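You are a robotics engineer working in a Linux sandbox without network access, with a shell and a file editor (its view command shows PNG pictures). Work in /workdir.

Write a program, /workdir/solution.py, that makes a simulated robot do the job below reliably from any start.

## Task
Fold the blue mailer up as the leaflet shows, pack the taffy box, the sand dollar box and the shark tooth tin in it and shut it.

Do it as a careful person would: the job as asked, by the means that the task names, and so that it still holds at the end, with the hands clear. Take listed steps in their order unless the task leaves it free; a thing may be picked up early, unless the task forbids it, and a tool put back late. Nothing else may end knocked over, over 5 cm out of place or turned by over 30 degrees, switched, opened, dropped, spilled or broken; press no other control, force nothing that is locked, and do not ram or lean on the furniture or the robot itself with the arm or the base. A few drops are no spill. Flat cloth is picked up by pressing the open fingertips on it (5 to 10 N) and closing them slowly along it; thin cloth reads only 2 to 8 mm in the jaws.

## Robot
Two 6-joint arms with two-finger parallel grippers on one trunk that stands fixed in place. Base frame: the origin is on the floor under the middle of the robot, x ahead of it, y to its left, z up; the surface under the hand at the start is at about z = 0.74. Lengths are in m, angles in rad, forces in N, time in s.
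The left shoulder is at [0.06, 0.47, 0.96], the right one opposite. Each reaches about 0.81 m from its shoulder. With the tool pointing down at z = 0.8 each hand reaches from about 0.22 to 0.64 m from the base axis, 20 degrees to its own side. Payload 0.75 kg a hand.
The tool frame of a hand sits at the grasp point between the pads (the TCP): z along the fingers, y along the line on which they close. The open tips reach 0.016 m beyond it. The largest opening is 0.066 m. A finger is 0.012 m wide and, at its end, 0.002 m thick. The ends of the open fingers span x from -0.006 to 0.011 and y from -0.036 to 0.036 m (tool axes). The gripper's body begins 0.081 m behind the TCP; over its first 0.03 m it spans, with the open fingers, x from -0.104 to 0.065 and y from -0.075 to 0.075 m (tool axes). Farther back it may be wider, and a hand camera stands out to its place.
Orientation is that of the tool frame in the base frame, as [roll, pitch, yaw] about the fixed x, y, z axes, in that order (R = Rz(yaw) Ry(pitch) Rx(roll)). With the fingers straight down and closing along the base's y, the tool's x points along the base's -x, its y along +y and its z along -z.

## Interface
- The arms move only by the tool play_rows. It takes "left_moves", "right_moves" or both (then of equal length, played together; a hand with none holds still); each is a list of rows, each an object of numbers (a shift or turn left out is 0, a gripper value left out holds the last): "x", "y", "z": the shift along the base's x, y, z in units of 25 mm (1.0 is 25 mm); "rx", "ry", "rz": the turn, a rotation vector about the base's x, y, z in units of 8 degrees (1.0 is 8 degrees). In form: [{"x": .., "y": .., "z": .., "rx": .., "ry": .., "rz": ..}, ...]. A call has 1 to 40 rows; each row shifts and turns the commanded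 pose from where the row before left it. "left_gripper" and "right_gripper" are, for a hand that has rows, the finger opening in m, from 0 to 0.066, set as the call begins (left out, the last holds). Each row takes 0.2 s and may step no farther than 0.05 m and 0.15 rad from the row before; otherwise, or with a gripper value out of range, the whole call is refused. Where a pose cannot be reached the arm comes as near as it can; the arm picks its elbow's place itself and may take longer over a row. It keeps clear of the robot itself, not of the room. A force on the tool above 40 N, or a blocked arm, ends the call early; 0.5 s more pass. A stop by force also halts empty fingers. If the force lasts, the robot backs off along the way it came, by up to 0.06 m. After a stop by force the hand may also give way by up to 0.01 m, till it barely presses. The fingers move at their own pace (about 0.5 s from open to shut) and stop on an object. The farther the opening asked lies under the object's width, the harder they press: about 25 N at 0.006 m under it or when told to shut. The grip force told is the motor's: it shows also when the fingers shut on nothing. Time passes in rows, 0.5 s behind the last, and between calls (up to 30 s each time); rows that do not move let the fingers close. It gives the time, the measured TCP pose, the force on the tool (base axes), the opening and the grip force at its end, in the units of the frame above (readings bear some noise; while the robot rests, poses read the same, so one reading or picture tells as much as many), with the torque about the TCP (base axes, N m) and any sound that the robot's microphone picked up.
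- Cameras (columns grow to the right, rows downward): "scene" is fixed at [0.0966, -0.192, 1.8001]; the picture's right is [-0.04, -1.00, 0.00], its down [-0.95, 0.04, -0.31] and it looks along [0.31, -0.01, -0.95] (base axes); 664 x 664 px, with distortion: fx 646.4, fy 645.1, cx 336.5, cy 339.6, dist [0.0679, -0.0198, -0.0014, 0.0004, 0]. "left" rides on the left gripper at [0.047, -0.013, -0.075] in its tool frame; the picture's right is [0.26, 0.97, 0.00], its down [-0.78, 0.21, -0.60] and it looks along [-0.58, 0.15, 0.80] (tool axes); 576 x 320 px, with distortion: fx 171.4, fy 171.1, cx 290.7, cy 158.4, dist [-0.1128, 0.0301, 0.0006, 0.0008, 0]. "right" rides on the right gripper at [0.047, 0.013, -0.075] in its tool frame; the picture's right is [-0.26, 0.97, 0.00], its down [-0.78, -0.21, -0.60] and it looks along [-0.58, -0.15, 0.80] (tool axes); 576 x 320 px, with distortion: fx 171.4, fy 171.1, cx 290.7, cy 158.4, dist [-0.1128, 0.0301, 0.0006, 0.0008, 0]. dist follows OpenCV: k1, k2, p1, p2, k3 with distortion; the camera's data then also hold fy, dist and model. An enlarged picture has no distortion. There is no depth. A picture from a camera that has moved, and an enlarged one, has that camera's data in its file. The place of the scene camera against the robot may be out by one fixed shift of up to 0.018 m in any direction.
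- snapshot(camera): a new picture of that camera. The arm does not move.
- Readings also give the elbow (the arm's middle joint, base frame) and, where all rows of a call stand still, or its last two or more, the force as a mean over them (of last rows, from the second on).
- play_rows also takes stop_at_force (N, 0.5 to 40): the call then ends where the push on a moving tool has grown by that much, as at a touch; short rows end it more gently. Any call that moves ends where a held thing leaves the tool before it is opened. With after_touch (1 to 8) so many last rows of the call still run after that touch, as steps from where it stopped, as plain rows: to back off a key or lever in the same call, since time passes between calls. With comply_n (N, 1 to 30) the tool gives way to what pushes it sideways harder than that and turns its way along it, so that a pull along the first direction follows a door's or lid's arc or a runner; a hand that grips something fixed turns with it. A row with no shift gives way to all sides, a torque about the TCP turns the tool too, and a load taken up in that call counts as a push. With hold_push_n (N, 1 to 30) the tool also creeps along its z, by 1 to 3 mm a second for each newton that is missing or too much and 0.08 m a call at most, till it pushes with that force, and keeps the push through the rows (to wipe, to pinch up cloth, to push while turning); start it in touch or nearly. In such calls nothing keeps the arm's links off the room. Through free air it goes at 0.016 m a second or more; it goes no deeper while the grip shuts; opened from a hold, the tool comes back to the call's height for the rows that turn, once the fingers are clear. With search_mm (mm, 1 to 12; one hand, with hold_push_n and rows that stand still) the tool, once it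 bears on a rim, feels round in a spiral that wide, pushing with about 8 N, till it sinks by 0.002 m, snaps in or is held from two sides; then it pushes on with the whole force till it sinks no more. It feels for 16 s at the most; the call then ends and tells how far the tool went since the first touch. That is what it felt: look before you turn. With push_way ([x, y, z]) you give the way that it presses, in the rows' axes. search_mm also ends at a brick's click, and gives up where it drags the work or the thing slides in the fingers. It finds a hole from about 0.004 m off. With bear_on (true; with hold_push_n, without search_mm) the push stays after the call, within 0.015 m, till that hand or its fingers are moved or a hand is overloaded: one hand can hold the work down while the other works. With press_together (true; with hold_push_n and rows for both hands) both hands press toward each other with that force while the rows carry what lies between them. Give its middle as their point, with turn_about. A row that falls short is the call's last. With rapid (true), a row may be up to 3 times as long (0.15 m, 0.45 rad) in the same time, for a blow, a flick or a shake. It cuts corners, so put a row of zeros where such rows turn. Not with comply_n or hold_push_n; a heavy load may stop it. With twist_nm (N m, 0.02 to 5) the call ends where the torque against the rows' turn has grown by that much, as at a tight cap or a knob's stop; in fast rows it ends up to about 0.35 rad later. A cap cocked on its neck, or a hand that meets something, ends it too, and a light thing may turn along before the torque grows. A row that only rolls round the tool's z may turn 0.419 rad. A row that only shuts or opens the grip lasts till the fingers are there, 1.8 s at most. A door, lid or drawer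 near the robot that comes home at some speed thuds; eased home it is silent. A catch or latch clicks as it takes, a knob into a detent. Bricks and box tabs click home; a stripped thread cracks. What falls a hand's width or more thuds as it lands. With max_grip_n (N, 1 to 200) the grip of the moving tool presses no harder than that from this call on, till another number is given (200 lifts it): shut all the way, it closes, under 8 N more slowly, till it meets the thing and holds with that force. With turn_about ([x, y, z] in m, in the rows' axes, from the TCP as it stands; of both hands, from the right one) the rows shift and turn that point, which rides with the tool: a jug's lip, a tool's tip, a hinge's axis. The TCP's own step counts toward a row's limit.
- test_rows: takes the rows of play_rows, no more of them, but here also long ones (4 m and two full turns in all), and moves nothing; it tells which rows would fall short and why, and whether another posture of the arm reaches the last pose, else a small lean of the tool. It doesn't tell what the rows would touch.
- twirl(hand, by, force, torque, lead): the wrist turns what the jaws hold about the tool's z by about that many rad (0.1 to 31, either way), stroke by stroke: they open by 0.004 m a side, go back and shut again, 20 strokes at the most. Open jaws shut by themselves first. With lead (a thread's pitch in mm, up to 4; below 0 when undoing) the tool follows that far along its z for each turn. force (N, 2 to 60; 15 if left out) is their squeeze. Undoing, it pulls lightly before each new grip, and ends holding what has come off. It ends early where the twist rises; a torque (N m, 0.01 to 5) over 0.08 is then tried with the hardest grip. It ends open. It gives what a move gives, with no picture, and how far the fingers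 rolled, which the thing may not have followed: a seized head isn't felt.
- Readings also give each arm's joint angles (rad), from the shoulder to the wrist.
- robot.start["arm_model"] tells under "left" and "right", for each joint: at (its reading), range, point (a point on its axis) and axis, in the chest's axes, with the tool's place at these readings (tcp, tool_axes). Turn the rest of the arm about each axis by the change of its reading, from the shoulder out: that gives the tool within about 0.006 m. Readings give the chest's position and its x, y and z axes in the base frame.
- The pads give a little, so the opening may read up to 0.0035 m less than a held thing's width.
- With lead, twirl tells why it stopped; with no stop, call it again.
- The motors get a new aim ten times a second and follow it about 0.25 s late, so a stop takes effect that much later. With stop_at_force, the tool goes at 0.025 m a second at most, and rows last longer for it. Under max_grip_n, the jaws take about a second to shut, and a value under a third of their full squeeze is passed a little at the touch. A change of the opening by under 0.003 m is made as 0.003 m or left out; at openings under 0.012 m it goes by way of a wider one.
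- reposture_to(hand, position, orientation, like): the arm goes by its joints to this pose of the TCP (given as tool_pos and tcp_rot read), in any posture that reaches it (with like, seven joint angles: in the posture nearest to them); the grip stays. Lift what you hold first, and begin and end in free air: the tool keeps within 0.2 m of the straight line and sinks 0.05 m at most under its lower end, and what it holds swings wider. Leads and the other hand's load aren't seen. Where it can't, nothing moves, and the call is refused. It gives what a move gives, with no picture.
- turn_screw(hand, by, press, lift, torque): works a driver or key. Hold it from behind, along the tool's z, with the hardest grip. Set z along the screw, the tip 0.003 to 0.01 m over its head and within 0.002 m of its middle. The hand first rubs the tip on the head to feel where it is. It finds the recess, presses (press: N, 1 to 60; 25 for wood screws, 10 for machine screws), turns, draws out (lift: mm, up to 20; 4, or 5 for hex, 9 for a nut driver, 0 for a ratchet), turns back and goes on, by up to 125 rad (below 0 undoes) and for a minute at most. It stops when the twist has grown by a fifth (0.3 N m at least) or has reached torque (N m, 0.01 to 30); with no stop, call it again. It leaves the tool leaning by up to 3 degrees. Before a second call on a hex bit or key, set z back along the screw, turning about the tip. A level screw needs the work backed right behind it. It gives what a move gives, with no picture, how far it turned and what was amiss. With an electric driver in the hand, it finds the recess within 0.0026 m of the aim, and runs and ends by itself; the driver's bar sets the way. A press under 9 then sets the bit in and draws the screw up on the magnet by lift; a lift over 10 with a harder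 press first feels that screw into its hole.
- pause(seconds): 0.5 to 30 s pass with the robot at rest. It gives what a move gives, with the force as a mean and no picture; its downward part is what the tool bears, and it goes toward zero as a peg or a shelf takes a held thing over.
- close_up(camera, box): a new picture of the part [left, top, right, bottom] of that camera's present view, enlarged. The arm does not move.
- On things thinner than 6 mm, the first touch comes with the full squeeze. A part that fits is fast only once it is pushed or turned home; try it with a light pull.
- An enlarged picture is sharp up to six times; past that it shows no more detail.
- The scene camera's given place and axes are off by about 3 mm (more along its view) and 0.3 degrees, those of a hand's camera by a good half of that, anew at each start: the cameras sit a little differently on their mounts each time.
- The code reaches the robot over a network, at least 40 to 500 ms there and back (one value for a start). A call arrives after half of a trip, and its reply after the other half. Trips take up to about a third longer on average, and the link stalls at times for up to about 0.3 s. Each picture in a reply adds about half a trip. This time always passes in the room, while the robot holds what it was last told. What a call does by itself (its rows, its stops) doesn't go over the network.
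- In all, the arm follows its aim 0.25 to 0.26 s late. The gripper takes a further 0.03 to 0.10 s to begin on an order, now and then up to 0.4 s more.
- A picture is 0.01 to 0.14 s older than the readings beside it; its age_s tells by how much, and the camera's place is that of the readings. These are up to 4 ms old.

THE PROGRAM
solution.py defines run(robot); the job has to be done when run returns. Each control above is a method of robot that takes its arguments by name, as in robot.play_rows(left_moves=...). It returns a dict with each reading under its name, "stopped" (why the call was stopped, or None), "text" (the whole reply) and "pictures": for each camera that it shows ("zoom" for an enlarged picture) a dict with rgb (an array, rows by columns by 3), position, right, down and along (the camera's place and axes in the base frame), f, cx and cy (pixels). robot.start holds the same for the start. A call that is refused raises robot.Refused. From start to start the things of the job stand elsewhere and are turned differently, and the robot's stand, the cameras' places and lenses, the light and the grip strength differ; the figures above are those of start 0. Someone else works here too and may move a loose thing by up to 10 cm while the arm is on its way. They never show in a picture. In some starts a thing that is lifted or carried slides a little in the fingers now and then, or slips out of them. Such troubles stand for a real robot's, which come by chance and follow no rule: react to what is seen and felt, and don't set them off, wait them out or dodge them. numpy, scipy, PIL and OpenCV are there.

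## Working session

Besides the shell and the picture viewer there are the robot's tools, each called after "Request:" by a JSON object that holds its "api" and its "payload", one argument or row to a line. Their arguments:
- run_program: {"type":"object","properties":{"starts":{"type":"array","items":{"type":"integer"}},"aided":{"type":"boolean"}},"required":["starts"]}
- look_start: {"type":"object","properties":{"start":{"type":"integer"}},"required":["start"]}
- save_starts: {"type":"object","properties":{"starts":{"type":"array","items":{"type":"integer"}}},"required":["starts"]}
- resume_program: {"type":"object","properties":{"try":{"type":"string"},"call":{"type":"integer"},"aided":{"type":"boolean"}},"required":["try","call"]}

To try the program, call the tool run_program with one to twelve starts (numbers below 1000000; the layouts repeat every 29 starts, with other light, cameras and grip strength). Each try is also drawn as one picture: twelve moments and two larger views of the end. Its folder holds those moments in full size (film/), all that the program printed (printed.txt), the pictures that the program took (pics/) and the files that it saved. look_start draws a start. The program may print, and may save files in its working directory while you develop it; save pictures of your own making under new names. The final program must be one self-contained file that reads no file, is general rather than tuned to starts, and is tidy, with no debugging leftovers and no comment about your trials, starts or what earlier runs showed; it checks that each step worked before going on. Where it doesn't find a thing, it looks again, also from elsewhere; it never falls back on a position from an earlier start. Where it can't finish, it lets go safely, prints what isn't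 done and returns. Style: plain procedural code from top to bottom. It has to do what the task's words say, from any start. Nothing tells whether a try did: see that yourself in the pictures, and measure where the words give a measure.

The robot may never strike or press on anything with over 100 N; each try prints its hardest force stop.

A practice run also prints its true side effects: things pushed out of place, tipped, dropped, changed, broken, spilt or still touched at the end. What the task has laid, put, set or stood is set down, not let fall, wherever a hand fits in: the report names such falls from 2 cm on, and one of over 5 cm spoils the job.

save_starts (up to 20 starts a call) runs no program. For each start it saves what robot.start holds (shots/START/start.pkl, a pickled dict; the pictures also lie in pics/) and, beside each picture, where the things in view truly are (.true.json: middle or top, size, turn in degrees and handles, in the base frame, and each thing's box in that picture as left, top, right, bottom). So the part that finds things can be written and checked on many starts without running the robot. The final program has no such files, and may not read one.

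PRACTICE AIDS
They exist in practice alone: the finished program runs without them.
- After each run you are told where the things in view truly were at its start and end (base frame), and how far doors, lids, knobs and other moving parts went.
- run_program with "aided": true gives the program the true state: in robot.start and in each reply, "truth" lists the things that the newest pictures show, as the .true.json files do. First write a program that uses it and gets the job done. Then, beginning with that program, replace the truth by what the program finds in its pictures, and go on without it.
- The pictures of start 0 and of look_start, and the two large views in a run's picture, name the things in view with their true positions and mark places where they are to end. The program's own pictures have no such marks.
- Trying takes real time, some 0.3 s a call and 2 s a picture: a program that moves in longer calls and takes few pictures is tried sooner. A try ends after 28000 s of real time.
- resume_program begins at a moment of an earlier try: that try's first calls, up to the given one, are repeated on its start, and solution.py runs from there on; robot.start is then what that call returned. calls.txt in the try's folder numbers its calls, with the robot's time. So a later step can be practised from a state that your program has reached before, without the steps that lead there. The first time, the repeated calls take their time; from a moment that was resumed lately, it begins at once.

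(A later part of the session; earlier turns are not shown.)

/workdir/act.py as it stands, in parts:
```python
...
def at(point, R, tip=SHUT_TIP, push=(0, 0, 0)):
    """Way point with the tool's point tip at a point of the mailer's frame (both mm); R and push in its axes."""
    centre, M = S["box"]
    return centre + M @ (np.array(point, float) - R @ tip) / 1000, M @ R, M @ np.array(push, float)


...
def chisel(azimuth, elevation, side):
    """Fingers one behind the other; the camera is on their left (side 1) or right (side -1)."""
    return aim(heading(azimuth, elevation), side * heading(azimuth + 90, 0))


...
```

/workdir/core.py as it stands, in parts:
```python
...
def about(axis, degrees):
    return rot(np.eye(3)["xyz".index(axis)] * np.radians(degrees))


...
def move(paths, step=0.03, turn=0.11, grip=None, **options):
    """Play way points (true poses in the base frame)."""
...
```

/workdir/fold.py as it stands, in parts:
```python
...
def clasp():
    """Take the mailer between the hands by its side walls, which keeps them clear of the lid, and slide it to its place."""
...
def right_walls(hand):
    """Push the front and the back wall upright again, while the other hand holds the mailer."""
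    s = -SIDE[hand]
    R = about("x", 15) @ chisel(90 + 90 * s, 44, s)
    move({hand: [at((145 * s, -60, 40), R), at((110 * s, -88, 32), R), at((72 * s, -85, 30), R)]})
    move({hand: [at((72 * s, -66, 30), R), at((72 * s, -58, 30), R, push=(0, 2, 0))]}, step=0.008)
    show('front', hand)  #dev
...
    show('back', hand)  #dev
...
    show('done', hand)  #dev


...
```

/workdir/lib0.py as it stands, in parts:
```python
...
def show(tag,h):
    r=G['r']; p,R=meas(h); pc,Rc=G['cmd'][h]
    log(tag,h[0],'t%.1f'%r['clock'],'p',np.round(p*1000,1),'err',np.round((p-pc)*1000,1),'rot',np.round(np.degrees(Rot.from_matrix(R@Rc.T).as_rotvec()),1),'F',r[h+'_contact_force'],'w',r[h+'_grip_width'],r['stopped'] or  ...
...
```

Request:
{"api": "resume_program", "payload": {
  "try": "066_start3008",
  "call": 266,
  "aided": true
}}

```text
start 3008: the program ran to its end; ended at 1109 s after 385 calls; force stops 0; side effects: none; picture: runs/072_start3008/film.png
truly, at the start (base frame, m): blue mailer middle [0.264, -0.031, 0.741], turned -103.0 degrees; taffy box middle [0.466, 0.21, 0.748], turned 27.0 degrees; blue mailer inside top [0.268, -0.031, 0.743], turned -103.0 degrees; sand dollar box middle [0.434, -0.297, 0.748], turned 170.0 degrees; shark tooth tin middle [0.341, -0.385, 0.748], turned 59.0 degrees; blue mailer left back ear middle [0.364, 0.057, 0.741], turned to 0.0 degrees (shut 90.0, open 0.0); blue mailer left outer wall middle [0.289, 0.084, 0.741], turned to -0.0 degrees (shut 90.0, open 0.0); blue mailer left wall top middle [0.297, 0.116, 0.741], turned to -0.0 degrees (shut 90.0, open 0.0); blue mailer left inner wall middle [0.304, 0.146, 0.741], turned to -0.0 degrees (shut 90.0, open 0.0); blue mailer left lid wing middle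 [0.441, 0.03, 0.741], turned to 0.0 degrees (shut 90.0, open 0.0); blue mailer back wall middle [0.342, -0.048, 0.741], turned to -0.0 degrees (shut 90.0, open 0.0); blue mailer left front ear middle [0.21, 0.092, 0.741], turned to -0.0 degrees (shut 90.0, open 0.0); blue mailer lid middle [0.419, -0.066, 0.741], turned to -0.0 degrees (shut 90.0, open 0.0); blue mailer front wall middle [0.185, -0.013, 0.741], turned to 0.0 degrees (shut 90.0, open 0.0); blue mailer right lid wing middle [0.398, -0.161, 0.741], turned to 0.0 degrees (shut 90.0, open 0.0); leaflet middle [0.639, -0.382, 0.873], turned -75.0 degrees
truly, at the end (base frame, m): blue mailer left wall top middle [0.384, 0.095, 0.8], turned to 84.7 degrees (shut 90.0, open 0.0); blue mailer right wall top middle [0.383, -0.076, 0.799], turned to 94.9 degrees (shut 90.0, open 0.0); blue mailer left outer wall middle [0.384, 0.098, 0.771], turned to 89.5 degrees (shut 90.0, open 0.0); blue mailer left inner wall middle [0.384, 0.091, 0.772], turned to 94.6 degrees (shut 90.0, open 0.0); blue mailer right outer wall middle [0.383, -0.079, 0.771], turned to 89.5 degrees (shut 90.0, open 0.0); blue mailer right inner wall middle [0.383, -0.072, 0.771], turned to 84.4 degrees (shut 90.0, open 0.0); blue mailer right lid wing middle [0.384, -0.064, 0.776], turned to 99.1 degrees (shut 90.0, open 0.0); blue mailer lid middle [0.384, 0.01, 0.797], turned to 91.5 degrees (shut 90.0, open 0.0); leaflet middle [0.643, -0.378, 0.873], turned -77.0 degrees; blue mailer front wall middle [0.332, 0.01, 0.77], turned to 89.3 degrees (shut 90.0, open 0.0); blue mailer tuck flap middle [0.335, 0.01, 0.769], turned to 88.1 degrees (shut 90.0, open 0.0); blue mailer back wall middle [0.435, 0.009, 0.771], turned to 91.1 degrees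 (shut 90.0, open 0.0)
truly, parts that move: blue mailer left back ear turns from 90 (shut) to 0 (open) degrees: 0 at the start, -38.7 to 153.7 on the way, 89.5 at the end; blue mailer left outer wall turns from 90 (shut) to 0 (open) degrees: -0 at the start, -0 to 90.3 on the way, 89.5 at the end; blue mailer left wall top turns from 90 (shut) to 0 (open) degrees: -0 at the start, -0 to 89.5 on the way, 84.7 at the end; blue mailer left inner wall turns from 90 (shut) to 0 (open) degrees: -0 at the start, -0 to 111.1 on the way, 94.6 at the end; blue mailer left lid wing turns from 90 (shut) to 0 (open) degrees: 0 at the start, -26.7 to 163.1 on the way, 93.3 at the end; blue mailer back wall turns from 90 (shut) to 0 (open) degrees: -0 at the start, -0 to 149.5 on the way, 91.1 at the end; blue mailer left front ear turns from 90 (shut) to 0 (open) degrees: -0 at the start, -40.3 to 159 on the way, 89.4 at the end; blue mailer lid turns from 90 (shut) to 0 (open) degrees: -0 at the start, -51.9 to 91.5 on the way, 91.5 at the end
```

```bash
cd /workdir; sed -n '/STEP folding the right ears/,/STEP folding the left side/p;/STEP folding the left wing/,/STEP packing/p;/STEP shutting/,$p' runs/072_start3008/log.txt | cut -c1-140
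```

```text
STEP folding the right ears
  LOOK 21  err(0.3 0.2 y0.2) moved 0 mis 0.0124 1.1e+03 
   gripped r tip [-30 -66  34] d [ 0 -1 -3] F [1 1 4] w2 box(0 -1 y0)  
   carried r tip [-30 -67  35] d [ 0 -2 -1] F [14 -6  2] w2 box(0 -3 y0)  
  LOOK 22  err(-0.1 0.2 y0.0) moved 3 mis 0.0179 1.16e+03 
  LOOK 23  err(-0.4 0.6 y-0.2) moved 0 mis 0.022 1.01e+03 
   hold l tip [36 -4  4] d [ 1 -1  1] F [ 5  3 23] w0 box(1 1 y0)  
  LOOK 24  err(-0.4 -0.2 y-0.1) moved 2 mis 0.0212 787 
   ear r tip [ 54 -36  15] d [-2 -5  0] F [ 5 -6  5] w0 box(-0 -0 y-0)  F=77 rFE=162
   back r tip [105 -25  16] d [ 0 -1 -1] F [-5  7 -9] w0 box(-1 -0 y-0)  rFE=92
   ear r tip [56 31 16] d [-1  0  1] F [ 7 -6  5] w0 box(-1 -0 y-0)  B=76 rBE=151
   back r tip [104  24  17] d [-1  0  1] F [ 2 -3 -1] w0 box(-1 -0 y-0)  rBE=85
   front r tip [ 72 -59  31] d [ 0 -1  1] F [ 8 -9  7] w0 box(-1 -0 y-0)  F=93
   back r tip [119  75 101] d [11 10  1] F [ 0 10 -4] w0 box(-1 -0 y0)  B=93 F=89 Lid=-22 rW=5
   done r tip [180  19  90] d [ 0 -1  0] F [-2  9 -7] w0 box(-2 -1 y1)  B=86 rW=-0
  LOOK 25  err(0.1 -0.0 y0.1) moved 2 mis 0.0171 1.09e+03 rFE=88(-4) rBE=87(+2) F=89(-0) B=86(+1) Lid=-24(-2)
CKPT folding the right ears 318 t=488
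STEP folding the left ears
  LOOK 26  err(-0.1 0.1 y0.1) moved 0 mis 0.0215 1.06e+03 
   hold r tip [-36  -5   4] d [-1 -2  1] F [-11   7  21] w0 box(-2 1 y-0)  
  LOOK 27  err(-0.3 -0.3 y0.1) moved 2 mis 0.0402 829 0.0402 829 
   ear l tip [-54 -35  16] d [ 2 -3  1] F [-6 -4  5] w0 box(-0 -0 y0)  F=78 lFE=159
   back l tip [-104  -24   15] d [ 1  0 -2] F [ 6  6 -9] w0 box(-0 -0 y0)  lFE=90
   ear l tip [-55  33  16] d [2 2 1] F [-6 -6  6] w0 box(0 -1 y-0)  B=77 Lid=-26 lBE=153
   back l tip [-104   24   15] d [ 1  0 -2] F [ 0 -1 -4] w0 box(1 -1 y-0)  lBE=86
   front l tip [-71 -59  31] d [ 1 -1  1] F [-8 -9  8] w0 box(1 -1 y-0)  F=93
   back l tip [-117   74  101] d [-9  9  1] F [ 0 10 -5] w0 box(1 -1 y-1)  B=93 F=89 Lid=-22 lW=6
   done l tip [-179   19   89] d [ 1 -1 -1] F [ 3  8 -7] w0 box(1 -1 y-1)  B=81 lW=1
  LOOK 28  err(0.0 -0.3 y0.2) moved 2 mis 0.00928 1.11e+03 lFE=88(-1) lBE=84(-2) F=89(-0) B=82(+1) Lid=-24(-1)
CKPT folding the left ears 352 t=550
STEP folding the left side
STEP folding the left wing
  LOOK 40  err(0.0 -0.4 y0.3) moved 0 mis 0.0297 720 
   hold r tip [-20  -8   4] d [0 0 1] F [-7  4 22] w0 box(-1 -0 y0)  
   wing l tip [-51  67  96] d [-3  2 -3] F [-3 -4  4] w0 box(0 -0 y-1)  Lid=-39 lW=163
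   off l tip [-127   18  113] d [-1 -1 -1] F [ 4  8 -7] w0 box(0 -0 y-1)  lW=93
  LOOK 41  err(-0.4 -0.6 y-0.4) moved 0 mis 0.0149 725 Lid=-28(+0) lW=95(+2)
CKPT folding the left wing 513 t=814
STEP folding the right wing
  LOOK 42  err(-0.6 -0.5 y-0.3) moved 0 mis 0.0154 677 
   hold l tip [ 20 -10   5] d [ 0 -2  2] F [12  6 21] w0 box(-1 -0 y-0)  Lid=-28
   wing r tip [47 70 93] d [-1 -1 -5] F [ 7 -9  6] w0 box(-1 -0 y-0)  Lid=-43 rW=172
   off r tip [125  28 117] d [-1  1 -2] F [-5  9 -7] w0 box(-1 -0 y-0)  rW=99
  LOOK 43  err(0.6 -0.0 y-0.0) moved 1 mis 0.0161 703 Lid=-27(+2) rW=101(+2)
CKPT folding the right wing 533 t=856
STEP packing the taffy box
STEP shutting the lid
  LOOK 53  err(1.1 -1.0 y0.2) moved 1 mis 0.13 473 0.13 473 
   holding r tip [85  3 59] d [ 3  3 -2] F [-3  4 21] w15 box(-1 -1 y0)  rI=84 rT=95
   lid l tip [ -5 -34  69] d [-5 -2 -1] F [-1  1  9] w0 box(-1 -1 y0)  Lid=85 Tuck=54
   up l tip [ -4  42 146] d [-4 -2 -1] F [ -7 -11   1] w0 box(-1 -1 y0)  B=91 Lid=51
  LOOK 54  err(-0.3 -0.5 y-0.1) moved 1 mis 0.0466 495 0.0466 495 Lid=54(+3) Tuck=47(-5)
   tuck145/47 l tip [ 22 -68 109] d [-3 -2 -1] F [1 1 5] w57 box(-0 -1 y-0)  Tuck=56
   tuck135/76 l tip [ 21 -52 111] d [-4 -1 -2] F [-12  -8   0] w57 box(-0 -1 y-0)  Tuck=72
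   tuck138/90 l tip [ 22 -47  97] d [-3  0 -3] F [ 2 -3  5] w57 box(-0 -1 y-0)  Tuck=92
   tuck141/103 l tip [ 22 -43  87] d [-3  0 -3] F [ -9 -10   2] w57 box(-0 -1 y-0)  Lid=58 Tuck=106
   tuck143/116 l tip [ 22 -36  84] d [-3  0  0] F [-12 -12   4] w58 box(-0 -1 y-0)  B=87 Lid=62 Tuck=116
   tuck150/116 l tip [ 21 -37  72] d [-4  1  0] F [ 1 -3  6] w58 box(-0 -1 y-0)  Lid=70
   tuck157/114 l tip [ 21 -39  60] d [-4  1 -1] F [ 3 -3  5] w58 box(-0 -1 y-0)  Lid=76
   off l tip [ 22 -73 118] d [-3 -3 -2] F [ 3  2 -6] w57 box(-0 -1 y-0)  Lid=72 Tuck=100
  LOOK 55  err(-0.2 -0.9 y0.4) moved 0 mis 0.0464 426 0.0464 426 Lid=73(+1) Tuck=104(+4)
   lid l tip [ -6 -37  58] d [-6 -5  1] F [-13 -10  20] w0 box(-0 -1 y0)  Lid=92 Tuck=88
   up l tip [ -3 -19 106] d [-3 -2 -2] F [ 2  1 -6] w0 box(1 -1 y-1)  
  SHORT call 637 right row 1 (row 1: the arm can't take that pose from this posture; short by 0.0 m and 0.087 rad)
  LOOK 56  err(-0.4 0.0 y0.4) moved 4 mis 0.00932 495 Lid=91(-1) Tuck=89(+1)
CKPT shutting the lid 646 t=1076
  LOOK 57  err(-0.4 0.0 y0.5) moved 0 mis 0.0104 498 
END 91.5 88.1
```

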